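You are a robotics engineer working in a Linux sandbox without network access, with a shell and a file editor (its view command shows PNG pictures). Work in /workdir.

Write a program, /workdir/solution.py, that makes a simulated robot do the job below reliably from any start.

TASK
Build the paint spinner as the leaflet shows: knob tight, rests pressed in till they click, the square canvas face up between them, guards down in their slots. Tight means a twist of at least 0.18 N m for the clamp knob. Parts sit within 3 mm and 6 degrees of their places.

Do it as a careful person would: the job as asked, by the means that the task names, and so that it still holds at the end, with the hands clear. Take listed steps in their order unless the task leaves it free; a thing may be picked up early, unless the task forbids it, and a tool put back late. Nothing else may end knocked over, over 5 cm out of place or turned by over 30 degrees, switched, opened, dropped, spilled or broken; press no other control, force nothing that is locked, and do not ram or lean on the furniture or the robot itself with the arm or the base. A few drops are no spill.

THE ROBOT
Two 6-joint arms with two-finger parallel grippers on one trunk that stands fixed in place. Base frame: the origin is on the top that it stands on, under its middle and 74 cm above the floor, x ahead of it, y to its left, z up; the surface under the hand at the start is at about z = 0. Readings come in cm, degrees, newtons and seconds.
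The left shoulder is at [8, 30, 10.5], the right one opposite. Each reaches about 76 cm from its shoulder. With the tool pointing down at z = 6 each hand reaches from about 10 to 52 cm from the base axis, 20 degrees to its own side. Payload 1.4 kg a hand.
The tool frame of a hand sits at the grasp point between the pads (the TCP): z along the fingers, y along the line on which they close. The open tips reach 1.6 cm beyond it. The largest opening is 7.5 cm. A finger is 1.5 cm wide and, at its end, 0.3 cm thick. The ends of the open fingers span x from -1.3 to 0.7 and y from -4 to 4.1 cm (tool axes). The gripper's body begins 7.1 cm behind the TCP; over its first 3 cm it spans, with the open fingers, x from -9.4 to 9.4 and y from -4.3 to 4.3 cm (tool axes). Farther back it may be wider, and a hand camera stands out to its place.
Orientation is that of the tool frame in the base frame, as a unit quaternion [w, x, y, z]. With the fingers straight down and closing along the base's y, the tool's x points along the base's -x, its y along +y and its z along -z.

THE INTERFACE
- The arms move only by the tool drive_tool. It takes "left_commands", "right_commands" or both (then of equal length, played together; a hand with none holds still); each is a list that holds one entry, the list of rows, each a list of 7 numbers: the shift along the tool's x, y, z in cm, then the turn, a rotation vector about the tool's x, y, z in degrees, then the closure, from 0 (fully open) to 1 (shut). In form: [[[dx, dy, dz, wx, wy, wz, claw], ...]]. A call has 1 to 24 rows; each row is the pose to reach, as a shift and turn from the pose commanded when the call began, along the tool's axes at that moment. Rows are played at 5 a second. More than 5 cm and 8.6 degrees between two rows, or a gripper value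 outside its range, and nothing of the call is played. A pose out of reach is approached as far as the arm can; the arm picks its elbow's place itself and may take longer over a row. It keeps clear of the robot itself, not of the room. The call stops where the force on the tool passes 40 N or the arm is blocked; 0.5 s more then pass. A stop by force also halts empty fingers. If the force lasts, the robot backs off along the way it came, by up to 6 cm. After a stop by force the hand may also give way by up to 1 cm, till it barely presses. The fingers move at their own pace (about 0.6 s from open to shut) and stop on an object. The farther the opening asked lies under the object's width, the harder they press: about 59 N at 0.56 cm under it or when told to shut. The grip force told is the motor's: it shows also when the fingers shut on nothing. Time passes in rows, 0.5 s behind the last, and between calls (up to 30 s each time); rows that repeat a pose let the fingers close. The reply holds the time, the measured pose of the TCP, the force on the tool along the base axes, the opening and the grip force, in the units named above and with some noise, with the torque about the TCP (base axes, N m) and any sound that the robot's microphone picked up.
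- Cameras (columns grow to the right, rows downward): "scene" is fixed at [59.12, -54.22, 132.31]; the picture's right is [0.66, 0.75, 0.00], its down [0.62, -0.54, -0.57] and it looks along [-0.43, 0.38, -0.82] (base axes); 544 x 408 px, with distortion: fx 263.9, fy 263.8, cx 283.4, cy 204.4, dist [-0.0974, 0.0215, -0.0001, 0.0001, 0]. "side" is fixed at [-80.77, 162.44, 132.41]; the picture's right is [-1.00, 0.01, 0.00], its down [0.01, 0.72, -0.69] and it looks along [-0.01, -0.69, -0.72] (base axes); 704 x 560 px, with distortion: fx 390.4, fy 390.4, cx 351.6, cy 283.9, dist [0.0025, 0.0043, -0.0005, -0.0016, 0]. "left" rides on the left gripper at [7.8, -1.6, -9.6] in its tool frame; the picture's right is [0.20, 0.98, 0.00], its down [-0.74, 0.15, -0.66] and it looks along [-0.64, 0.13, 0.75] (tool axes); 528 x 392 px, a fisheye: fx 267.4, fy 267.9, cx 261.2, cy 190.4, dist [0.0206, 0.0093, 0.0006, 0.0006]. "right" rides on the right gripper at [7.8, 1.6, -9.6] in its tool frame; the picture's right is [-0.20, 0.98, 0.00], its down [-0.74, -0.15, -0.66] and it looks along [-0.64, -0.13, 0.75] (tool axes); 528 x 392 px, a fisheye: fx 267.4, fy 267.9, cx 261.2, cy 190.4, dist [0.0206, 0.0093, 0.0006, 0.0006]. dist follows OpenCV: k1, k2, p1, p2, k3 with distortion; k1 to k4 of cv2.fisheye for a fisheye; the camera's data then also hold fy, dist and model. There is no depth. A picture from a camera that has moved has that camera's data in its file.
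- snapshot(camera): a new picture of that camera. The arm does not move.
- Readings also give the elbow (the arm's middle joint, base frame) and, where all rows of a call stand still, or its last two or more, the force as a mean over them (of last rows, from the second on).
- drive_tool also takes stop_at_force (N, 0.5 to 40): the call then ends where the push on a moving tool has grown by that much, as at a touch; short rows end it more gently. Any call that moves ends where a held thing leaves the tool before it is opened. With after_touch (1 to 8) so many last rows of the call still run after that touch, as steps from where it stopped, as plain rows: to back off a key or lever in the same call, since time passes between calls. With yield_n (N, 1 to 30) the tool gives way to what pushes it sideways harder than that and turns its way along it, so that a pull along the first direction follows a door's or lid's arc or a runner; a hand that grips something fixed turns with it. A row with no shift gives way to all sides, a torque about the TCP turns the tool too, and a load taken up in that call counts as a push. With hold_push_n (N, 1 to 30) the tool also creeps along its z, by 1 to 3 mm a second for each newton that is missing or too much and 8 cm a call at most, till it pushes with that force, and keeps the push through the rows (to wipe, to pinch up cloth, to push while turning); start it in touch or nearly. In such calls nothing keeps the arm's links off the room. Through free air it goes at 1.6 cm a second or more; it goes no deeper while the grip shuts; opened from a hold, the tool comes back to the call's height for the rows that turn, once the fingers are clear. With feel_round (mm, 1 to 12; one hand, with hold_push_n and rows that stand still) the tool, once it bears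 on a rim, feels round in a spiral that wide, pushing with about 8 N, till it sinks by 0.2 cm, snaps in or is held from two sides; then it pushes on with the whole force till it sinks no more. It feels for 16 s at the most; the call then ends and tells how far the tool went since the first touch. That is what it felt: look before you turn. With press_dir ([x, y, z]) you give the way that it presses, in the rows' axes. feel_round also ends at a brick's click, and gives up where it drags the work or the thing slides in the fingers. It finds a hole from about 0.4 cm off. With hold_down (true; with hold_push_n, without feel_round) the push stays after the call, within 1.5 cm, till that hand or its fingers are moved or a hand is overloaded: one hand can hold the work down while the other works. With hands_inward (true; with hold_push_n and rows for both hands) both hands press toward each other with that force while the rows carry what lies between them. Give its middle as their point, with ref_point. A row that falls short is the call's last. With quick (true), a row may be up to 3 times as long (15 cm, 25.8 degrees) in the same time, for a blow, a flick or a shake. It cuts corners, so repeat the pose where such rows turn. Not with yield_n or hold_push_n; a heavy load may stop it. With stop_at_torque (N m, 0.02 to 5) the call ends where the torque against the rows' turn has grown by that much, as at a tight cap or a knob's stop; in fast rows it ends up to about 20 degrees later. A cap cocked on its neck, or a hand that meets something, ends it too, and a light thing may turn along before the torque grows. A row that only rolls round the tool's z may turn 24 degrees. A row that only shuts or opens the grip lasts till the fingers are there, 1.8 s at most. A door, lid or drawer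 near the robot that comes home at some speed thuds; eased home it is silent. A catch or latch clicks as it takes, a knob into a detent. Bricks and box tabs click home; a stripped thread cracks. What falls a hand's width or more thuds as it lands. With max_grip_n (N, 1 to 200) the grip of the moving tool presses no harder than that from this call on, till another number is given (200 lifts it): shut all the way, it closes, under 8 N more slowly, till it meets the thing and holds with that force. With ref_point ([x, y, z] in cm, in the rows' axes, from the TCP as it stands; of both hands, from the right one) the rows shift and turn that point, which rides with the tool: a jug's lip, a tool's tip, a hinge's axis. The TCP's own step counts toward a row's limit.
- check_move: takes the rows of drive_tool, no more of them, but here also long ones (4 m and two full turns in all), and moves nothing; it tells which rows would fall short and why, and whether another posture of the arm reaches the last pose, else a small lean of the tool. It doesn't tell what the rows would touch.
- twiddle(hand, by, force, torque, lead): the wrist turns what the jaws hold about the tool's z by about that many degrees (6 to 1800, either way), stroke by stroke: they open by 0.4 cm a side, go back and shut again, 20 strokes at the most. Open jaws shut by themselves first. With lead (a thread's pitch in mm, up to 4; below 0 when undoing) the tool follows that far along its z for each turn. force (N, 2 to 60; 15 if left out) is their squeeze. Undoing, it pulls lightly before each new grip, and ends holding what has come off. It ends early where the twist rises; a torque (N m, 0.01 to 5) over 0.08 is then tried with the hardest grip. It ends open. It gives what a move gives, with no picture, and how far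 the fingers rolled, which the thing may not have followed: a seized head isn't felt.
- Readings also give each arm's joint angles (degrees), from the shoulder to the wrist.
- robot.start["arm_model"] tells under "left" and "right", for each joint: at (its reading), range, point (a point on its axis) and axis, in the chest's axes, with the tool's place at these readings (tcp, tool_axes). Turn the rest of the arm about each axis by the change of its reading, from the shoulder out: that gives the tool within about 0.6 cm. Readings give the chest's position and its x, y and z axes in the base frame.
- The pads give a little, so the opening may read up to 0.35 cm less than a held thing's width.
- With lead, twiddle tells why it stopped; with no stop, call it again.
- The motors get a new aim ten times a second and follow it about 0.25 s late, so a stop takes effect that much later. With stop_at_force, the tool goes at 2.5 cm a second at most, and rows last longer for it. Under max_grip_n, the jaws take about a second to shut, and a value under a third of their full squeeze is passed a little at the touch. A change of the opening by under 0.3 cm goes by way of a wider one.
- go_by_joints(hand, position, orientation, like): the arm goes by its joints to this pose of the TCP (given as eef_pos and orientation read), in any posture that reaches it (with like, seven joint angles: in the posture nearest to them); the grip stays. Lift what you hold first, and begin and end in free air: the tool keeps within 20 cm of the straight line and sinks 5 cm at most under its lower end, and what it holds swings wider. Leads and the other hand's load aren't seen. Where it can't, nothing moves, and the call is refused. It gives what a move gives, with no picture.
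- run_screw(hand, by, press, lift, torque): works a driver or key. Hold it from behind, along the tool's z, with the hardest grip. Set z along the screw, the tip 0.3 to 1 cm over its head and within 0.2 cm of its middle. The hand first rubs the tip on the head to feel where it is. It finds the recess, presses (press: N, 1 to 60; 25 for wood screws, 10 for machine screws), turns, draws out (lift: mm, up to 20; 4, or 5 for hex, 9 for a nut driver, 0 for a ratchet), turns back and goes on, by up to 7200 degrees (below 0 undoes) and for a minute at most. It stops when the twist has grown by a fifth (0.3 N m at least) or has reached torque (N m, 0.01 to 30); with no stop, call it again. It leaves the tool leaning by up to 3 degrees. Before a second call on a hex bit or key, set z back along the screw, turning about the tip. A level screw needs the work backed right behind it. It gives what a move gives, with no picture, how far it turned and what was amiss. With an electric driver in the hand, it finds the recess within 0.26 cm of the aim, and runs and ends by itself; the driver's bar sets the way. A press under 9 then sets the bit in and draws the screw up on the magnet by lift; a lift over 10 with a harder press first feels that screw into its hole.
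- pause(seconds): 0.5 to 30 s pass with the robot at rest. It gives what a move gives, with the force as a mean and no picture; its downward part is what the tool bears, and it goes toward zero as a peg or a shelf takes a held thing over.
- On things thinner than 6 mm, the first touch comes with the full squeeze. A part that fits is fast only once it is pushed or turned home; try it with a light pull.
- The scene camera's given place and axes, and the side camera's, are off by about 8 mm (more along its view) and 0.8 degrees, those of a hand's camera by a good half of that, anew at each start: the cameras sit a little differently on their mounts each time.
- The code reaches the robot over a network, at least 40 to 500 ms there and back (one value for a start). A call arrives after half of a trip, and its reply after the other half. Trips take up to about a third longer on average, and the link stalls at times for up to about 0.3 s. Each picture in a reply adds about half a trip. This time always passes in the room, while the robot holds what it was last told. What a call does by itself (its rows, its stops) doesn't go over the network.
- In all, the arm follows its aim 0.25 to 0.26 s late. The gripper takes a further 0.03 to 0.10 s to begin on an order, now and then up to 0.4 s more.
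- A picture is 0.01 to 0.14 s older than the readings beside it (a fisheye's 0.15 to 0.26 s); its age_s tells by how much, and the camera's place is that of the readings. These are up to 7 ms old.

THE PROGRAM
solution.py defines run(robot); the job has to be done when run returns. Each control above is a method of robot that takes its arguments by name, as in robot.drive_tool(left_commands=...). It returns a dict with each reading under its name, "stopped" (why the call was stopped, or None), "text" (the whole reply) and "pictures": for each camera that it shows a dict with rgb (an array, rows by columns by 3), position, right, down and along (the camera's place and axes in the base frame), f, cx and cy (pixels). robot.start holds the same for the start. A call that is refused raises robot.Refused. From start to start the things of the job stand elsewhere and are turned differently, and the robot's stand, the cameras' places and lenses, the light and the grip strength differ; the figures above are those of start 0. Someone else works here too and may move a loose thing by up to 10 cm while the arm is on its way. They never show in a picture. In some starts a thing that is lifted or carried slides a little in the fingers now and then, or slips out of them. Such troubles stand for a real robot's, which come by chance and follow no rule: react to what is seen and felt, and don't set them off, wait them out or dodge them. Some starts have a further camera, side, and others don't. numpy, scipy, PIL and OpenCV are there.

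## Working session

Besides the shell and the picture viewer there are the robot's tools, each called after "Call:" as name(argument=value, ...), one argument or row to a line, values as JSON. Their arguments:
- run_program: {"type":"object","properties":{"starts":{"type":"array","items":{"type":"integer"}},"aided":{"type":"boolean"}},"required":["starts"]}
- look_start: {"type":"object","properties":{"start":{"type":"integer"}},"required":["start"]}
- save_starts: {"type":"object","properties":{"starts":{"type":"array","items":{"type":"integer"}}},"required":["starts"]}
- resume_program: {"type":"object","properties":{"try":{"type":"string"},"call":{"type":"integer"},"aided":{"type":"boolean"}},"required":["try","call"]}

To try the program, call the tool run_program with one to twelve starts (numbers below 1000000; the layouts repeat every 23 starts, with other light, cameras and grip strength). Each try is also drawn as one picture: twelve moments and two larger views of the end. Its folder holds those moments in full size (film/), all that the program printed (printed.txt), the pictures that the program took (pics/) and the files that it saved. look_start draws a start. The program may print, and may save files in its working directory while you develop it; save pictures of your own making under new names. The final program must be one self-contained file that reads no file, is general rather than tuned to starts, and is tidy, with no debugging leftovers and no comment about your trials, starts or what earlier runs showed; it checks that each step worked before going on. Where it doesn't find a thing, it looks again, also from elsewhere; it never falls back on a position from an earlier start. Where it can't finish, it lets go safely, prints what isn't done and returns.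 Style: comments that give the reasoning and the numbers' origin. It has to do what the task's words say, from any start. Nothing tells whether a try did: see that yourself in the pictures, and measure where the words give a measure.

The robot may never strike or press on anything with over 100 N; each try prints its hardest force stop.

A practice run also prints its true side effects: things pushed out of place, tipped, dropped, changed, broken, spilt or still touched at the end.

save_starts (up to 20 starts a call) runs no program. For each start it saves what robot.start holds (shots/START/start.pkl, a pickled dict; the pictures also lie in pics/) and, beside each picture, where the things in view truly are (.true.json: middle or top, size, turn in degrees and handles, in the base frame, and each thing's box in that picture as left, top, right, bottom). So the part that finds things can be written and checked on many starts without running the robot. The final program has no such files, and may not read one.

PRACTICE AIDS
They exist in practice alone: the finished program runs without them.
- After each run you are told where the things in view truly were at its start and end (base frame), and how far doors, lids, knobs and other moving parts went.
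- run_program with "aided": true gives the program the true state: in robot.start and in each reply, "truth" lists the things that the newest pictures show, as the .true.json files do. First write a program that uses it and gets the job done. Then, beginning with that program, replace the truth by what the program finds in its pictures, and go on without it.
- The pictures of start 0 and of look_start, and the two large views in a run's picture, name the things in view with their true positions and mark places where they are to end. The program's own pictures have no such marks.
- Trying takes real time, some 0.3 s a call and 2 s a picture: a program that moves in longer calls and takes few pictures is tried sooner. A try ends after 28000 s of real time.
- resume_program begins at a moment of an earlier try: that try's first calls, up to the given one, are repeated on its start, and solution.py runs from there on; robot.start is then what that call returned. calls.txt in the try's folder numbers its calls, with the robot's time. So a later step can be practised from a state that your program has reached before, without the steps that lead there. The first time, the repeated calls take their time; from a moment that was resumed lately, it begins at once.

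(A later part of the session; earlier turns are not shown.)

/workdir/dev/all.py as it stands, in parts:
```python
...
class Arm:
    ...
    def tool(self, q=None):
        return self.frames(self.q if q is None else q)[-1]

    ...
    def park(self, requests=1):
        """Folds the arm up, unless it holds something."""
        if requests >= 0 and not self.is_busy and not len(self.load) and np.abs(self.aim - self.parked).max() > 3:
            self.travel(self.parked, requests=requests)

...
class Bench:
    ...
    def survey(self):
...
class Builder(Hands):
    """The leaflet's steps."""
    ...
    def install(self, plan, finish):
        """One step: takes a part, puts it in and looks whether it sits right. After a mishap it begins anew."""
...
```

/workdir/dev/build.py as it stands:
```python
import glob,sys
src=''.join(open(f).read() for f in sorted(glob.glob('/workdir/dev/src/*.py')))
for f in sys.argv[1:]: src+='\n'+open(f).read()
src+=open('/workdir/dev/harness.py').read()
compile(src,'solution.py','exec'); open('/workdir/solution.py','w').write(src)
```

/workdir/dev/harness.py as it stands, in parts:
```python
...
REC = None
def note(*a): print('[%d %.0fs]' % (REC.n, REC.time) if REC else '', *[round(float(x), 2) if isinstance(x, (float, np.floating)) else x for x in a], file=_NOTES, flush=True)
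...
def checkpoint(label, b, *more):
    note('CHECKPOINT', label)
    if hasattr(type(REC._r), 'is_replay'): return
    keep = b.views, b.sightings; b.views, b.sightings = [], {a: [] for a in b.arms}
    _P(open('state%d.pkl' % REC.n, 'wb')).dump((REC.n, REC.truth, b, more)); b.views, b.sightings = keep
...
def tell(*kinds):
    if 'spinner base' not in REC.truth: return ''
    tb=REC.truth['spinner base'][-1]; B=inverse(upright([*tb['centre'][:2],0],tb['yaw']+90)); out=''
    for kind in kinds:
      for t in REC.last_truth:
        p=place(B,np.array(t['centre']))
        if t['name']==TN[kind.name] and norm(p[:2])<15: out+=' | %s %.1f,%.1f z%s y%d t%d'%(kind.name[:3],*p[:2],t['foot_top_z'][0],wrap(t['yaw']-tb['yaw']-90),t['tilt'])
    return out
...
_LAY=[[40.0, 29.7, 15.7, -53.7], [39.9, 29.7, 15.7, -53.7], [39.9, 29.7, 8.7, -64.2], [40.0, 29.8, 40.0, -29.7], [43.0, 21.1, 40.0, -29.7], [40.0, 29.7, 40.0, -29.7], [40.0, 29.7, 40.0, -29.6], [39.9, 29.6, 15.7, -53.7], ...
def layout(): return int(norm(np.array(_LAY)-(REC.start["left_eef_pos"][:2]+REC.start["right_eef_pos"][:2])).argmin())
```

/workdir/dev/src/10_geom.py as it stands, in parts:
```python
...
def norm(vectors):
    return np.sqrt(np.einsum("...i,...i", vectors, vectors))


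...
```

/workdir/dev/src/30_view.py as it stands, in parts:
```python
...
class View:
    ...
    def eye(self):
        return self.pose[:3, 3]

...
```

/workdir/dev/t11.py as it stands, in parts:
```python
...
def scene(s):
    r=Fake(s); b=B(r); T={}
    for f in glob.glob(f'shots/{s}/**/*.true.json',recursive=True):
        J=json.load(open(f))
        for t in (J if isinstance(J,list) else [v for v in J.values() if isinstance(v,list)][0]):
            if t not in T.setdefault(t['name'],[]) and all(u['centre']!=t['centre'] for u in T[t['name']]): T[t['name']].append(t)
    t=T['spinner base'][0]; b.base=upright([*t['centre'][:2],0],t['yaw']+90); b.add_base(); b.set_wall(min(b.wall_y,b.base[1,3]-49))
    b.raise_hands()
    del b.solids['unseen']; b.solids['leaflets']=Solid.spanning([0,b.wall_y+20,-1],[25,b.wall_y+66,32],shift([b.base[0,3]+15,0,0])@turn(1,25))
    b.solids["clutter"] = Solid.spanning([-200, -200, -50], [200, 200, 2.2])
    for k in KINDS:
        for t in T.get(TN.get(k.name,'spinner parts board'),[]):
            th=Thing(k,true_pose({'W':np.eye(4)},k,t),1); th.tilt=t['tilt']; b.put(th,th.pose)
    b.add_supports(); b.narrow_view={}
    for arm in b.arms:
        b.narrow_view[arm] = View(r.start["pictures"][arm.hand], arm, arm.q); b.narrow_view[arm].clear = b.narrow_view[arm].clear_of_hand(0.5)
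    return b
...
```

```bash
cd /workdir && cat > /tmp/a.py <<'E'
import pickle,numpy as np,glob,json
T=[]
for s in range(23):
    for f in glob.glob(f'shots/{s}/**/*.true.json',recursive=True):
        J=json.load(open(f)); J=J if isinstance(J,list) else [v for v in J.values() if isinstance(v,list)][0]
        B=[t for t in J if t['name']=='spinner base']
        if B: T.append(B[0]['centre'][:2]+[B[0]['yaw']]); break
for r in (23,24,25,29,39,44):
    st=pickle.load(open(f'runs/022_start{r}/log.pkl','rb'))[0][2]; print(r,[(t['centre'],t['yaw']) for t in st['truth'] if t['name']=='spinner base'],T[r%23])
A=np.array(T); D=np.linalg.norm(A[:,None]-A,axis=2)+99*np.eye(23); print(D.min(1).round(1)); print(A[:,1])
s=open('dev/harness.py').read(); s=s[:s.index('_LAY=')]
open('dev/harness.py','w').write(s+'_LAY=%r\ndef layout():\n    t=[t for t in REC.start["truth"] if t["name"]=="spinner base"][0]; return int(norm(np.array(_LAY)-(t["centre"][:2]+[t["yaw"]])).argmin())\n'%A.tolist())
E
python3 /tmp/a.py; cat > dev/x/mix.py <<'E'
def run(robot):
    b = Builder(robot); b.survey(); checkpoint('survey', b)
    L = layout(); steps = b.steps(); note('layout', L)
    steps = {0: steps[:3], 1: steps[:2], 13: steps[:3], 4: steps[:5], 5: steps[:5], 19: steps[:4]}.get(L, steps[12:])
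    REC.limit = 720
    for name, plan, fin in steps:
        b.install(plan, fin); checkpoint('done ' + name, b)
    for arm in sorted(b.arms, key=lambda arm: -arm.tool()[2, 3]): arm.park()
E
python3 dev/build.py dev/x/mix.py
```

```text
23 [([38.9, -19.0, 3.8], -84.0)] [38.9, -19.0, -84.0]
24 [([34.5, -14.0, 3.8], -90.0)] [34.5, -14.0, -90.0]
25 [([35.8, -28.0, 3.8], -88.0)] [35.8, -28.0, -88.0]
29 [([39.5, -3.9, 3.8], -92.0)] [39.5, -3.9, -92.0]
39 [([39.5, -29.0, 3.8], -90.0)] [39.5, -29.0, -90.0]
44 [([39.7, -19.1, 3.8], -89.0)] [39.7, -19.1, -89.0]
[3.3 3.2 4.  3.1 0.3 1.4 3.1 2.2 0.3 1.3 1.4 0.3 1.3 1.  0.3 0.  1.7 0.
 2.5 2.5 1.1 1.  1.4]
[-19.  -14.  -28.   -5.6  -9.5   0.1  -3.9 -20.1  -9.7   1.2   1.  -27.7
   0.1 -19.  -27.9  -9.  -29.   -9.  -14.  -12.7  -8.8 -19.1  -8.7]
```

Call:
run_program(
  starts=[46,47,36,50,51,42,39,48,53,56,31,41],
  aided=true,
)

```text
start 46: the program ran to its end; ended at 478 s after 196 calls; force stops 0; side effects: none; picture: runs/023_start46/film.png
truly, at the start (base frame, cm): spinner base middle [38.9, -19.0, 3.8], turned -84.0 degrees; ball bearing middle [13.5, -26.5, 0.4], turned 88.0 degrees; brass spacer middle [45.6, -53.3, 0.7], turned -131.0 degrees; spinner hub middle [20.3, -24.6, 3.1], turned 92.0 degrees; black spinner arm middle [18.3, 7.7, 0.6], turned -43.0 degrees; orange spinner arm middle [13.3, -46.8, 0.6], turned -100.0 degrees; square canvas middle [41.7, -43.0, 4.2], turned -90.0 degrees; splash guard middle [43.0, 12.8, 7.5], turned -26.0 degrees; splash guard middle [41.3, 9.2, 7.5], turned -26.0 degrees; splash guard middle [39.5, 5.6, 7.5], turned -26.0 degrees; splash guard middle [37.8, 2.0, 7.5], turned -26.0 degrees; clamp knob middle [31.3, -51.9, 2.2], turned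 -152.0 degrees; canvas rest middle [21.1, -45.7, 2.2], turned 86.0 degrees; canvas rest middle [26.9, -46.2, 2.2], turned 86.0 degrees; canvas rest middle [20.6, -51.5, 2.2], turned 86.0 degrees; canvas rest middle [26.4, -51.9, 2.2], turned 86.0 degrees
truly, at the end (base frame, cm): spinner base middle [38.9, -19.0, 3.8], turned -84.0 degrees; ball bearing middle [38.9, -18.9, 2.9], turned -87.0 degrees; ball bearing middle [38.9, -18.9, 5.1], turned -54.0 degrees; brass spacer middle [38.9, -19.0, 4.0], turned -79.0 degrees; spinner hub middle [20.3, -24.6, 3.1], turned 92.0 degrees; black spinner arm middle [18.3, 7.7, 0.6], turned -43.0 degrees; orange spinner arm middle [13.3, -46.8, 0.6], turned -100.0 degrees; square canvas middle [41.7, -43.0, 4.2], turned -90.0 degrees; splash guard middle [43.0, 12.8, 7.5], turned -26.0 degrees; splash guard middle [41.3, 9.2, 7.5], turned -26.0 degrees; splash guard middle [39.5, 5.6, 7.5], turned -26.0 degrees; splash guard middle [37.8, 2.0, 7.5], turned -26.0 degrees; clamp knob middle [31.3, -51.9, 2.2], turned -152.0 degrees; canvas rest middle [21.1, -45.7, 2.2], turned 86.0 degrees; canvas rest middle [26.9, -46.2, 2.2], turned 86.0 degrees; canvas rest middle [20.6, -51.5, 2.2], turned 86.0 degrees

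start 47: the program ran to its end; ended at 347 s after 124 calls; force stops 0; side effects: none; picture: runs/023_start47/film.png
truly, at the start (base frame, cm): spinner base middle [34.5, -14.0, 3.8], turned -90.0 degrees; ball bearing middle [31.1, -38.3, 1.6], turned -1.0 degrees; ball bearing middle [21.5, -56.0, 0.4], turned 160.0 degrees; brass spacer middle [20.5, -22.7, 0.8], turned -91.0 degrees; spinner hub middle [29.7, -54.7, 3.1], turned -28.0 degrees; black spinner arm middle [11.3, -13.6, 0.6], turned 86.0 degrees; orange spinner arm middle [17.1, -18.8, 0.6], turned -90.0 degrees; square canvas middle [41.2, -37.2, 4.2], turned -89.0 degrees; splash guard middle [28.5, 15.9, 7.5], turned -10.0 degrees; splash guard middle [27.8, 12.0, 7.5], turned -10.0 degrees; splash guard middle [27.1, 8.1, 7.5], turned -10.0 degrees; splash guard middle [26.4, 4.1, 7.5], turned -10.0 degrees; clamp knob middle [31.4, -44.0, 2.2], turned 91.0 degrees; canvas rest middle [19.2, -38.3, 2.2], turned 91.0 degrees; canvas rest middle [25.0, -38.3, 2.2], turned 91.0 degrees; canvas rest middle [19.2, -44.1, 2.2], turned 91.0 degrees
truly, at the end (base frame, cm): spinner base middle [34.5, -14.0, 3.8], turned -90.0 degrees; ball bearing middle [34.5, -13.9, 2.9], turned 30.0 degrees; ball bearing middle [21.5, -56.0, 0.4], turned 160.0 degrees; brass spacer middle [20.5, -22.7, 0.8], turned -91.0 degrees; spinner hub middle [29.7, -54.7, 3.1], turned -28.0 degrees; black spinner arm middle [11.3, -13.6, 0.6], turned 86.0 degrees; orange spinner arm middle [17.1, -18.8, 0.6], turned -90.0 degrees; square canvas middle [41.2, -37.2, 4.2], turned -89.0 degrees; splash guard middle [28.5, 15.9, 7.5], turned -10.0 degrees; splash guard middle [27.8, 12.0, 7.5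], turned -10.0 degrees; splash guard middle [27.1, 8.1, 7.5], turned -10.0 degrees; splash guard middle [26.4, 4.1, 7.5], turned -10.0 degrees; clamp knob middle [31.4, -44.0, 2.2], turned 91.0 degrees; canvas rest middle [19.2, -38.3, 2.2], turned 91.0 degrees; canvas rest middle [25.0, -38.3, 2.2], turned 91.0 degrees; canvas rest middle [19.2, -44.1, 2.2], turned 91.0 degrees
<run_path>.Trouble: no hand can take the spacer

start 36: the program ran to its end; ended at 721 s after 278 calls; force stops 0; side effects: none; picture: runs/023_start36/film.png
truly, at the start (base frame, cm): spinner base middle [39.5, -19.0, 3.8], turned -90.0 degrees; brass spacer middle [32.9, -36.6, 0.8], turned -73.0 degrees; spinner hub middle [24.4, -42.6, 4.3], turned 98.0 degrees; black spinner arm middle [13.0, -11.4, 0.6], turned 179.0 degrees; orange spinner arm middle [18.9, -24.4, 0.6], turned -95.0 degrees; square canvas middle [45.2, -44.7, 4.2], turned -71.0 degrees; splash guard middle [28.8, 11.4, 7.5], turned -8.0 degrees; splash guard middle [28.3, 7.4, 7.5], turned -8.0 degrees; splash guard middle [27.8, 3.5, 7.5], turned -8.0 degrees; splash guard middle [27.3, -0.5, 7.5], turned -8.0 degrees; clamp knob middle [33.4, -53.0, 2.2], turned 171.0 degrees; canvas rest middle [19.9, -49.1, 2.2], turned 106.0 degrees; canvas rest middle [25.5, -47.4, 2.2], turned 106.0 degrees; canvas rest middle [21.6, -54.6, 2.2], turned 106.0 degrees; canvas rest middle [27.2, -53.0, 2.2], turned 106.0 degrees; short divider middle [41.5, 28.8, 0.5], turned -90.0 degrees
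truly, at the end (base frame, cm): spinner base middle [39.5, -19.0, 3.8], turned -90.0 degrees; ball bearing middle [16.4, -32.4, 1.2], turned -76.0 degrees; brass spacer middle [32.9, -36.6, 0.8], turned -73.0 degrees; spinner hub middle [24.4, -42.6, 4.3], turned 98.0 degrees; black spinner arm middle [13.0, -11.4, 0.6], turned 179.0 degrees; orange spinner arm middle [18.8, -23.9, 0.6], turned -95.0 degrees; square canvas middle [45.2, -44.7, 4.2], turned -71.0 degrees; splash guard middle [28.8, 11.4, 7.5], turned -8.0 degrees; splash guard middle [28.3, 7.4, 7.5], turned -8.0 degrees; splash guard middle [27.8, 3.5, 7.5], turned -8.0 degrees; splash guard middle [27.3, -0.5, 7.5], turned -8.0 degrees; clamp knob middle [33.4, -53.0, 2.2], turned 171.0 degrees; canvas rest middle [19.9, -49.1, 2.2], turned 106.0 degrees; canvas rest middle [25.5, -47.4, 2.2], turned 106.0 degrees; canvas rest middle [21.6, -54.6, 2.2], turned 106.0 degrees; canvas rest middle [27.2, -53.0, 2.2], turned 106.0 degrees
TimeoutError: dev time limit

start 50: the simulator could not run this start; take another

start 51: the program ran to its end; ended at 637 s after 284 calls; force stops 0; side effects: none; picture: runs/023_start51/film.png
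truly, at the start (base frame, cm): spinner base middle [38.4, 0.1, 3.8], turned -90.0 degrees; ball bearing middle [39.2, -38.2, 0.4], turned 53.0 degrees; ball bearing middle [31.5, -19.5, 1.6], turned 34.0 degrees; brass spacer middle [18.8, 9.6, 0.7], turned 170.0 degrees; spinner hub middle [14.9, -14.1, 3.1], turned -91.0 degrees; black spinner arm middle [14.0, 24.8, 0.6], turned -86.0 degrees; orange spinner arm middle [14.1, -3.5, 0.6], turned 32.0 degrees; square canvas middle [44.4, -21.5, 4.2], turned -85.0 degrees; splash guard middle [44.0, 32.8, 7.5], turned -1.0 degrees; splash guard middle [44.0, 28.8, 7.5], turned -1.0 degrees; splash guard middle [43.9, 24.8, 7.5], turned -1.0 degrees; splash guard middle [43.8, 20.8, 7.5], turned -1.0 degrees; clamp knob middle [37.5, -31.6, 2.2], turned -76.0 degrees; canvas rest middle [23.1, -24.0, 2.2], turned 90.0 degrees; canvas rest middle [28.9, -24.0, 2.2], turned 90.0 degrees; canvas rest middle [23.1, -29.8, 2.2], turned 90.0 degrees
truly, at the end (base frame, cm): spinner base middle [38.4, 0.1, 3.8], turned -90.0 degrees; spinner hub middle [38.5, 0.1, 6.0], turned -91.0 degrees; black spinner arm middle [38.6, 0.1, 7.1], turned -166.0 degrees; orange spinner arm middle [14.1, -3.5, 0.6], turned 32.0 degrees; square canvas middle [44.4, -21.5, 4.2], turned -85.0 degrees; splash guard middle [44.0, 32.8, 7.5], turned -1.0 degrees; splash guard middle [44.0, 28.8, 7.5], turned -1.0 degrees; splash guard middle [43.9, 24.8, 7.5], turned -1.0 degrees; splash guard middle [43.8, 20.8, 7.5], turned -1.0 degrees; clamp knob middle [37.5, -31.6, 2.2], turned -76.0 degrees; canvas rest middle [23.1, -24.0, 2.2], turned 90.0 degrees; canvas rest middle [28.9, -24.0, 2.2], turned 90.0 degrees; canvas rest middle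 [23.1, -29.8, 2.2], turned 90.0 degrees; canvas rest middle [28.9, -29.8, 2.2], turned 90.0 degrees; spinner parts board middle [29.3, -23.6, 0.6], turned -90.0 degrees; short frame rail middle [29.8, 47.1, 0.6], turned 0.0 degrees

start 42: the program ran to its end; ended at 501 s after 221 calls; force stops 0; side effects: none; picture: runs/023_start42/film.png
truly, at the start (base frame, cm): spinner base middle [37.4, -12.7, 3.8], turned -90.0 degrees; ball bearing middle [14.4, -51.9, 0.4], turned 149.0 degrees; ball bearing middle [30.5, -57.2, 0.4], turned -34.0 degrees; brass spacer middle [37.8, -48.9, 0.7], turned -172.0 degrees; spinner hub middle [14.2, -28.1, 3.1], turned 176.0 degrees; black spinner arm middle [18.9, 9.1, 0.6], turned -50.0 degrees; orange spinner arm middle [9.6, -15.2, 0.6], turned -162.0 degrees; square canvas middle [46.6, -39.4, 4.2], turned -94.0 degrees; splash guard middle [47.6, 18.9, 7.5], turned 9.0 degrees; splash guard middle [48.3, 14.9, 7.5], turned 9.0 degrees; splash guard middle [48.9, 11.0, 7.5], turned 9.0 degrees; splash guard middle [49.5, 7.0, 7.5], turned 9.0 degrees; clamp knob middle [36.2, -41.9, 2.2], turned 169.0 degrees; canvas rest middle [22.0, -38.1, 2.2], turned 91.0 degrees; canvas rest middle [27.8, -37.9, 2.2], turned 91.0 degrees; canvas rest middle [22.1, -43.9, 2.2], turned 91.0 degrees
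truly, at the end (base frame, cm): spinner base middle [37.4, -12.7, 3.8], turned -90.0 degrees; ball bearing middle [37.4, -12.8, 2.9], turned 42.0 degrees; spinner hub middle [37.5, -12.8, 6.0], turned -78.0 degrees; black spinner arm middle [18.9, 9.1, 0.6], turned -50.0 degrees; orange spinner arm middle [9.6, -15.2, 0.6], turned -162.0 degrees; square canvas middle [46.6, -39.4, 4.2], turned -94.0 degrees; splash guard middle [47.6, 18.9, 7.5], turned 9.0 degrees; splash guard middle [48.3, 14.9, 7.5], turned 9.0 degrees; splash guard middle [48.9, 11.0, 7.5], turned 9.0 degrees; splash guard middle [49.5, 7.0, 7.5], turned 9.0 degrees; clamp knob middle [36.2, -41.9, 2.2], turned 169.0 degrees; canvas rest middle [22.0, -38.1, 2.2], turned 91.0 degrees; canvas rest middle [27.8, -37.9, 2.2], turned 91.0 degrees; canvas rest middle [22.1, -43.9, 2.2], turned 91.0 degrees; canvas rest middle [27.9, -43.7, 2.2], turned 91.0 degrees; short frame rail middle [29.8, 37.5, 0.6], turned 0.0 degrees

start 39: the program ran to its end; ended at 721 s after 298 calls; force stops 0; side effects: spin guard is still touched; picture: runs/023_start39/film.png
truly, at the start (base frame, cm): spinner base middle [39.5, -29.0, 3.8], turned -90.0 degrees; ball bearing middle [32.0, -72.9, 0.4], turned 87.0 degrees; ball bearing middle [15.7, -47.2, 0.4], turned -125.0 degrees; brass spacer middle [40.9, -44.1, 0.7], turned -82.0 degrees; spinner hub middle [12.7, -39.8, 3.1], turned 168.0 degrees; black spinner arm middle [20.6, -7.1, 0.6], turned 70.0 degrees; orange spinner arm middle [20.3, -34.2, 0.6], turned -76.0 degrees; square canvas middle [46.2, -55.4, 4.2], turned -88.0 degrees; splash guard middle [37.3, 4.6, 7.5], turned 3.0 degrees; splash guard middle [37.5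, 0.6, 7.5], turned 3.0 degrees; splash guard middle [37.7, -3.4, 7.5], turned 3.0 degrees; splash guard middle [37.9, -7.4, 7.5], turned 3.0 degrees; clamp knob middle [35.3, -59.8, 2.2], turned 90.0 degrees; canvas rest middle [23.1, -54.0, 2.2], turned 90.0 degrees; canvas rest middle [28.9, -54.0, 2.2], turned 90.0 degrees; canvas rest middle [23.1, -59.8, 2.2], turned 90.0 degrees
truly, at the end (base frame, cm): spinner base middle [39.5, -28.9, 3.8], turned -89.0 degrees; ball bearing middle [32.0, -72.9, 0.4], turned 87.0 degrees; ball bearing middle [15.7, -47.2, 0.4], turned -125.0 degrees; spinner hub middle [12.7, -39.8, 3.1], turned 168.0 degrees; black spinner arm middle [20.6, -7.1, 0.6], turned 70.0 degrees; orange spinner arm middle [20.3, -34.2, 0.6], turned -76.0 degrees; square canvas middle [46.2, -55.4, 4.2], turned -88.0 degrees; splash guard middle [27.8, -28.9, 7.8], turned -89.0 degrees; splash guard middle [40.0, -15.2, 17.1], turned 1.0 degrees; splash guard middle [43.4, -12.4, 8.0], turned 1.0 degrees; splash guard middle [39.5, -40.6, 7.8], turned 0.0 degrees; clamp knob middle [35.3, -59.8, 2.2], turned 90.0 degrees; canvas rest middle [23.1, -54.0, 2.2], turned 90.0 degrees; canvas rest middle [28.9, -54.0, 2.2], turned 90.0 degrees; canvas rest middle [23.1, -59.8, 2.2], turned 90.0 degrees; canvas rest middle [28.9, -59.8, 2.2], turned 90.0 degrees
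TimeoutError: dev time limit

start 48: the program ran to its end; ended at 722 s after 294 calls; force stops 0; side effects: spin guard is still touched; picture: runs/023_start48/film.png
truly, at the start (base frame, cm): spinner base middle [35.8, -28.0, 3.8], turned -88.0 degrees; ball bearing middle [9.4, -42.3, 0.4], turned -39.0 degrees; ball bearing middle [13.2, -34.1, 0.4], turned 171.0 degrees; spinner hub middle [45.9, -63.3, 3.1], turned -1.0 degrees; black spinner arm middle [17.3, -21.6, 0.6], turned 80.0 degrees; orange spinner arm middle [6.6, -59.6, 0.6], turned -68.0 degrees; square canvas middle [46.8, -53.5, 4.2], turned -90.0 degrees; splash guard middle [37.9, 4.4, 7.5], turned -17.0 degrees; splash guard middle [36.7, 0.5, 7.5], turned -17.0 degrees; splash guard middle [35.5, -3.3, 7.5], turned -17.0 degrees; splash guard middle [34.3, -7.1, 7.5], turned -17.0 degrees; clamp knob middle [39.1, -60.5, 1.7], turned 128.0 degrees; canvas rest middle [23.1, -54.0, 2.2], turned 90.0 degrees; canvas rest middle [28.9, -54.0, 2.2], turned 90.0 degrees; canvas rest middle [23.1, -59.8, 2.2], turned 90.0 degrees; canvas rest middle [28.9, -59.8, 2.2], turned 90.0 degrees
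truly, at the end (base frame, cm): spinner base middle [34.6, -26.6, 3.8], turned -86.0 degrees; ball bearing middle [9.4, -42.3, 0.4], turned -39.0 degrees; ball bearing middle [13.2, -34.1, 0.4], turned 171.0 degrees; brass spacer middle [35.2, -52.9, 1.9], turned 37.0 degrees; spinner hub middle [45.9, -63.3, 3.1], turned -1.0 degrees; black spinner arm middle [17.3, -21.6, 0.6], turned 80.0 degrees; orange spinner arm middle [6.6, -59.6, 0.6], turned -68.0 degrees; square canvas middle [46.8, -53.5, 4.2], turned -90.0 degrees; splash guard middle [35.7, 5.2, 6.9], turned -17.0 degrees; splash guard middle [35.8, 1.0, 6.9], turned -17.0 degrees; splash guard middle [24.5, -28.2, 14.1], turned -87.0 degrees; splash guard middle [35.6, -38.3, 7.8], turned 5.0 degrees; clamp knob middle [39.1, -60.5, 1.7], turned 128.0 degrees; canvas rest middle [23.1, -54.0, 2.2], turned 90.0 degrees; canvas rest middle [28.9, -54.0, 2.2], turned 90.0 degrees; canvas rest middle [23.1, -59.8, 2.2], turned 90.0 degrees
TimeoutError: dev time limit

start 53: the program ran to its end; ended at 721 s after 304 calls; force stops 0; side effects: spin guard is still touched; picture: runs/023_start53/film.png
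truly, at the start (base frame, cm): spinner base middle [39.6, -20.1, 3.8], turned -87.0 degrees; ball bearing middle [20.0, -15.6, 0.4], turned 5.0 degrees; ball bearing middle [22.0, -8.0, 0.4], turned -118.0 degrees; brass spacer middle [28.2, -41.2, 1.9], turned -172.0 degrees; spinner hub middle [12.5, -42.0, 3.1], turned 99.0 degrees; black spinner arm middle [22.2, 7.3, 0.6], turned 62.0 degrees; orange spinner arm middle [10.9, -12.7, 0.6], turned -118.0 degrees; square canvas middle [45.4, -48.7, 4.2], turned -103.0 degrees; splash guard middle [44.3, 14.6, 7.5], turned 1.0 degrees; splash guard middle [44.4, 10.6, 7.5], turned 1.0 degrees; splash guard middle [44.5, 6.6, 7.5], turned 1.0 degrees; splash guard middle [44.5, 2.6, 7.5], turned 1.0 degrees; clamp knob middle [33.6, -53.8, 2.2], turned 79.0 degrees; canvas rest middle [22.7, -45.8, 2.2], turned 79.0 degrees; canvas rest middle [28.4, -46.9, 2.2], turned 79.0 degrees; canvas rest middle [21.6, -51.5, 2.2], turned 79.0 degrees
truly, at the end (base frame, cm): spinner base middle [39.6, -20.1, 3.8], turned -87.0 degrees; ball bearing middle [20.0, -15.6, 0.4], turned 5.0 degrees; ball bearing middle [22.0, -8.0, 0.4], turned -118.0 degrees; brass spacer middle [28.2, -41.2, 1.9], turned -172.0 degrees; spinner hub middle [12.5, -42.0, 3.1], turned 99.0 degrees; black spinner arm middle [22.1, 7.3, 0.6], turned 62.0 degrees; orange spinner arm middle [10.9, -12.7, 0.6], turned -118.0 degrees; square canvas middle [45.4, -48.7, 4.2], turned -103.0 degrees; splash guard middle [35.6, 14.9, 7.6], turned 0.0 degrees; splash guard middle [27.5, -17.1, 14.8], turned -88.0 degrees; splash guard middle [44.4, 6.7, 7.5], turned 0.0 degrees; splash guard middle [40.2, -31.7, 7.8], turned 2.0 degrees; clamp knob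 middle [33.6, -53.8, 2.2], turned 79.0 degrees; canvas rest middle [22.7, -45.8, 2.2], turned 79.0 degrees; canvas rest middle [28.4, -46.9, 2.2], turned 79.0 degrees; canvas rest middle [21.6, -51.5, 2.2], turned 79.0 degrees
TimeoutError: dev time limit

start 56: the program ran to its end; ended at 721 s after 268 calls; force stops 0; side effects: none; picture: runs/023_start56/film.png
truly, at the start (base frame, cm): spinner base middle [39.5, 1.0, 3.8], turned -90.0 degrees; ball bearing middle [20.1, -10.8, 0.4], turned -48.0 degrees; ball bearing middle [52.6, -31.6, 0.4], turned -8.0 degrees; brass spacer middle [21.0, 11.8, 0.7], turned -9.0 degrees; spinner hub middle [13.6, -16.4, 3.1], turned -81.0 degrees; black spinner arm middle [15.1, 12.2, 0.6], turned -82.0 degrees; orange spinner arm middle [21.9, 2.4, 0.6], turned -86.0 degrees; square canvas middle [47.1, -21.3, 4.2], turned -89.0 degrees; splash guard middle [42.0, 34.1, 7.5], turned 3.0 degrees; splash guard middle [42.2, 30.1, 7.5], turned 3.0 degrees; splash guard middle [42.4, 26.1, 7.5], turned 3.0 degrees; splash guard middle [42.6, 22.1, 7.5], turned 3.0 degrees; clamp knob middle [36.1, -30.5, 2.2], turned 102.0 degrees; canvas rest middle [23.0, -27.3, 2.2], turned 102.0 degrees; canvas rest middle [28.6, -26.1, 2.2], turned 102.0 degrees; canvas rest middle [24.1, -33.0, 2.2], turned 102.0 degrees
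truly, at the end (base frame, cm): spinner base middle [39.5, 1.0, 3.8], turned -90.0 degrees; ball bearing middle [20.1, -10.8, 0.4], turned -48.0 degrees; ball bearing middle [52.6, -31.6, 0.4], turned -8.0 degrees; brass spacer middle [21.0, 11.8, 0.7], turned -9.0 degrees; spinner hub middle [13.6, -16.4, 3.1], turned -81.0 degrees; black spinner arm middle [15.1, 12.2, 0.6], turned -82.0 degrees; orange spinner arm middle [21.9, 2.4, 0.6], turned -86.0 degrees; square canvas middle [47.1, -21.3, 4.2], turned -89.0 degrees; splash guard middle [42.6, 45.6, 1.3], turned 4.0 degrees; splash guard middle [39.5, 12.8, 7.8], turned 0.0 degrees; splash guard middle [27.8, 1.1, 7.8], turned -90.0 degrees; splash guard middle [42.6, 22.1, 7.5], turned 3.0 degrees; clamp knob middle [36.1, -30.5, 2.2], turned 102.0 degrees; canvas rest middle [23.0, -27.3, 2.2], turned 102.0 degrees; canvas rest middle [28.6, -26.1, 2.2], turned 102.0 degrees; canvas rest middle [24.1, -33.0, 2.2], turned 102.0 degrees
TimeoutError: dev time limit

start 31: the program ran to its end; ended at 722 s after 256 calls; force stops 0; side effects: none; picture: runs/023_start31/film.png
truly, at the start (base frame, cm): spinner base middle [40.1, -9.7, 3.8], turned -92.0 degrees; ball bearing middle [19.0, -10.7, 1.2], turned -8.0 degrees; ball bearing middle [14.5, -16.3, 0.4], turned -83.0 degrees; brass spacer middle [32.7, -44.4, 0.7], turned 52.0 degrees; spinner hub middle [36.0, -27.8, 4.3], turned 26.0 degrees; black spinner arm middle [13.1, 1.1, 0.6], turned -92.0 degrees; orange spinner arm middle [20.9, -13.0, 0.6], turned -89.0 degrees; square canvas middle [46.9, -35.8, 4.2], turned -92.0 degrees; splash guard middle [38.9, 24.5, 7.5], turned 20.0 degrees; splash guard middle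 [40.3, 20.7, 7.5], turned 20.0 degrees; splash guard middle [41.7, 17.0, 7.5], turned 20.0 degrees; splash guard middle [43.1, 13.2, 7.5], turned 20.0 degrees; clamp knob middle [35.3, -39.8, 2.2], turned 90.0 degrees; canvas rest middle [23.1, -34.0, 2.2], turned 90.0 degrees; canvas rest middle [28.9, -34.0, 2.2], turned 90.0 degrees; canvas rest middle [23.1, -39.8, 2.2], turned 90.0 degrees
truly, at the end (base frame, cm): spinner base middle [39.6, -8.6, 3.8], turned -97.0 degrees; ball bearing middle [19.0, -10.7, 1.2], turned -8.0 degrees; ball bearing middle [14.5, -16.3, 0.4], turned -83.0 degrees; brass spacer middle [32.7, -44.4, 0.7], turned 52.0 degrees; spinner hub middle [36.0, -27.8, 4.3], turned 26.0 degrees; black spinner arm middle [13.1, 1.1, 0.6], turned -92.0 degrees; orange spinner arm middle [20.9, -13.0, 0.6], turned -89.0 degrees; square canvas middle [46.9, -35.8, 4.2], turned -92.0 degrees; splash guard middle [35.9, 23.6, 6.9], turned 20.0 degrees; splash guard middle [41.1, 3.0, 7.8], turned -7.0 degrees; splash guard middle [28.1, -7.0, 7.8], turned -97.0 degrees; splash guard middle [43.0, 13.2, 7.5], turned 20.0 degrees; clamp knob middle [35.3, -39.8, 2.2], turned 90.0 degrees; canvas rest middle [23.1, -34.0, 2.2], turned 90.0 degrees; canvas rest middle [28.9, -34.0, 2.2], turned 90.0 degrees; canvas rest middle [23.1, -39.8, 2.2], turned 90.0 degrees
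TimeoutError: dev time limit

start 41: the program ran to its end; ended at 722 s after 272 calls; force stops 0; side effects: none; picture: runs/023_start41/film.png
truly, at the start (base frame, cm): spinner base middle [39.5, -14.0, 3.8], turned -90.0 degrees; ball bearing middle [21.4, -22.6, 1.6], turned -175.0 degrees; brass spacer middle [38.3, -50.1, 0.7], turned 59.0 degrees; spinner hub middle [18.9, -16.2, 3.1], turned 13.0 degrees; black spinner arm middle [19.5, 9.4, 0.6], turned 90.0 degrees; orange spinner arm middle [22.2, -17.9, 0.6], turned -92.0 degrees; square canvas middle [41.1, -36.6, 4.2], turned -90.0 degrees; splash guard middle [37.3, 19.7, 7.5], turned 11.0 degrees; splash guard middle [38.1, 15.7, 7.5], turned 11.0 degrees; splash guard middle [38.9, 11.8, 7.5], turned 11.0 degrees; splash guard middle [39.6, 7.9, 7.5], turned 11.0 degrees; canvas rest middle [16.2, -39.5, 2.2], turned 85.0 degrees; canvas rest middle [22.0, -39.9, 2.2], turned 85.0 degrees; canvas rest middle [15.7, -45.2, 2.2], turned 85.0 degrees; canvas rest middle [21.5, -45.7, 2.2], turned 85.0 degrees; short divider middle [41.5, 33.8, 0.5], turned -90.0 degrees
truly, at the end (base frame, cm): spinner base middle [39.5, -14.0, 3.8], turned -90.0 degrees; ball bearing middle [12.1, -16.3, 0.4], turned -4.0 degrees; spinner hub middle [18.9, -16.2, 3.1], turned 13.0 degrees; black spinner arm middle [18.6, 9.3, 0.6], turned 86.0 degrees; orange spinner arm middle [22.2, -17.9, 0.6], turned -92.0 degrees; square canvas middle [41.1, -36.6, 4.2], turned -90.0 degrees; splash guard middle [36.1, 23.9, 7.5], turned 15.0 degrees; splash guard middle [27.8, -14.1, 7.8], turned -90.0 degrees; splash guard middle [30.9, 9.7, 3.3], turned -3.0 degrees; splash guard middle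 [39.4, -25.7, 7.8], turned 0.0 degrees; canvas rest middle [16.2, -39.5, 2.2], turned 85.0 degrees; canvas rest middle [22.0, -39.9, 2.2], turned 85.0 degrees; canvas rest middle [15.7, -45.2, 2.2], turned 85.0 degrees; canvas rest middle [21.5, -45.7, 2.2], turned 85.0 degrees; guard stand middle [37.6, 18.1, 2.0], turned -75.0 degrees; long divider middle [34.1, 27.0, 0.5], turned 3.0 degrees
TimeoutError: dev time limit
```

```bash
cd /workdir && wc -l dev/src/*.py && ls runs | tail -15 && ls dev dev/x
```

```text
   229 dev/src/10_geom.py
   359 dev/src/20_arm.py
   276 dev/src/30_view.py
   270 dev/src/40_parts.py
   383 dev/src/50_bench.py
   403 dev/src/60_hands.py
   424 dev/src/70_build.py
  2344 total
022_start32
022_start33
022_start39
022_start44
023_start31
023_start36
023_start39
023_start41
023_start42
023_start46
023_start47
023_start48
023_start51
023_start53
023_start56
dev:
S.pkl
a.png
all.py
b.png
ba1.pkl
ba2.pkl
build.py
c.png
collect.py
data
ed.py
fake.py
fits
grab.py
harness.py
lg.py
lib.py
moves.py
n.sh
refusals.py
replay.py
rp.py
src
src_022
src_old
st.py
t1.py
t1.txt
t10.py
t11.py
t2.py
t3.py
t4.py
t5.py
t6.py
t7.py
t8.py
t9.py
tr.py
two.sh
x

dev/x:
ba1.py
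ba2.py
ba3.py
ba4.py
ba5.py
ba6.py
ba7.py
cam0.py
close.py
e1.py
e10.py
e11.py
e12.py
e2.py
e3.py
e4.py
e5.py
e6.py
e7.py
e8.py
e9.py
fing.py
full.py
lib0.py
mix.py
noclose.py
```

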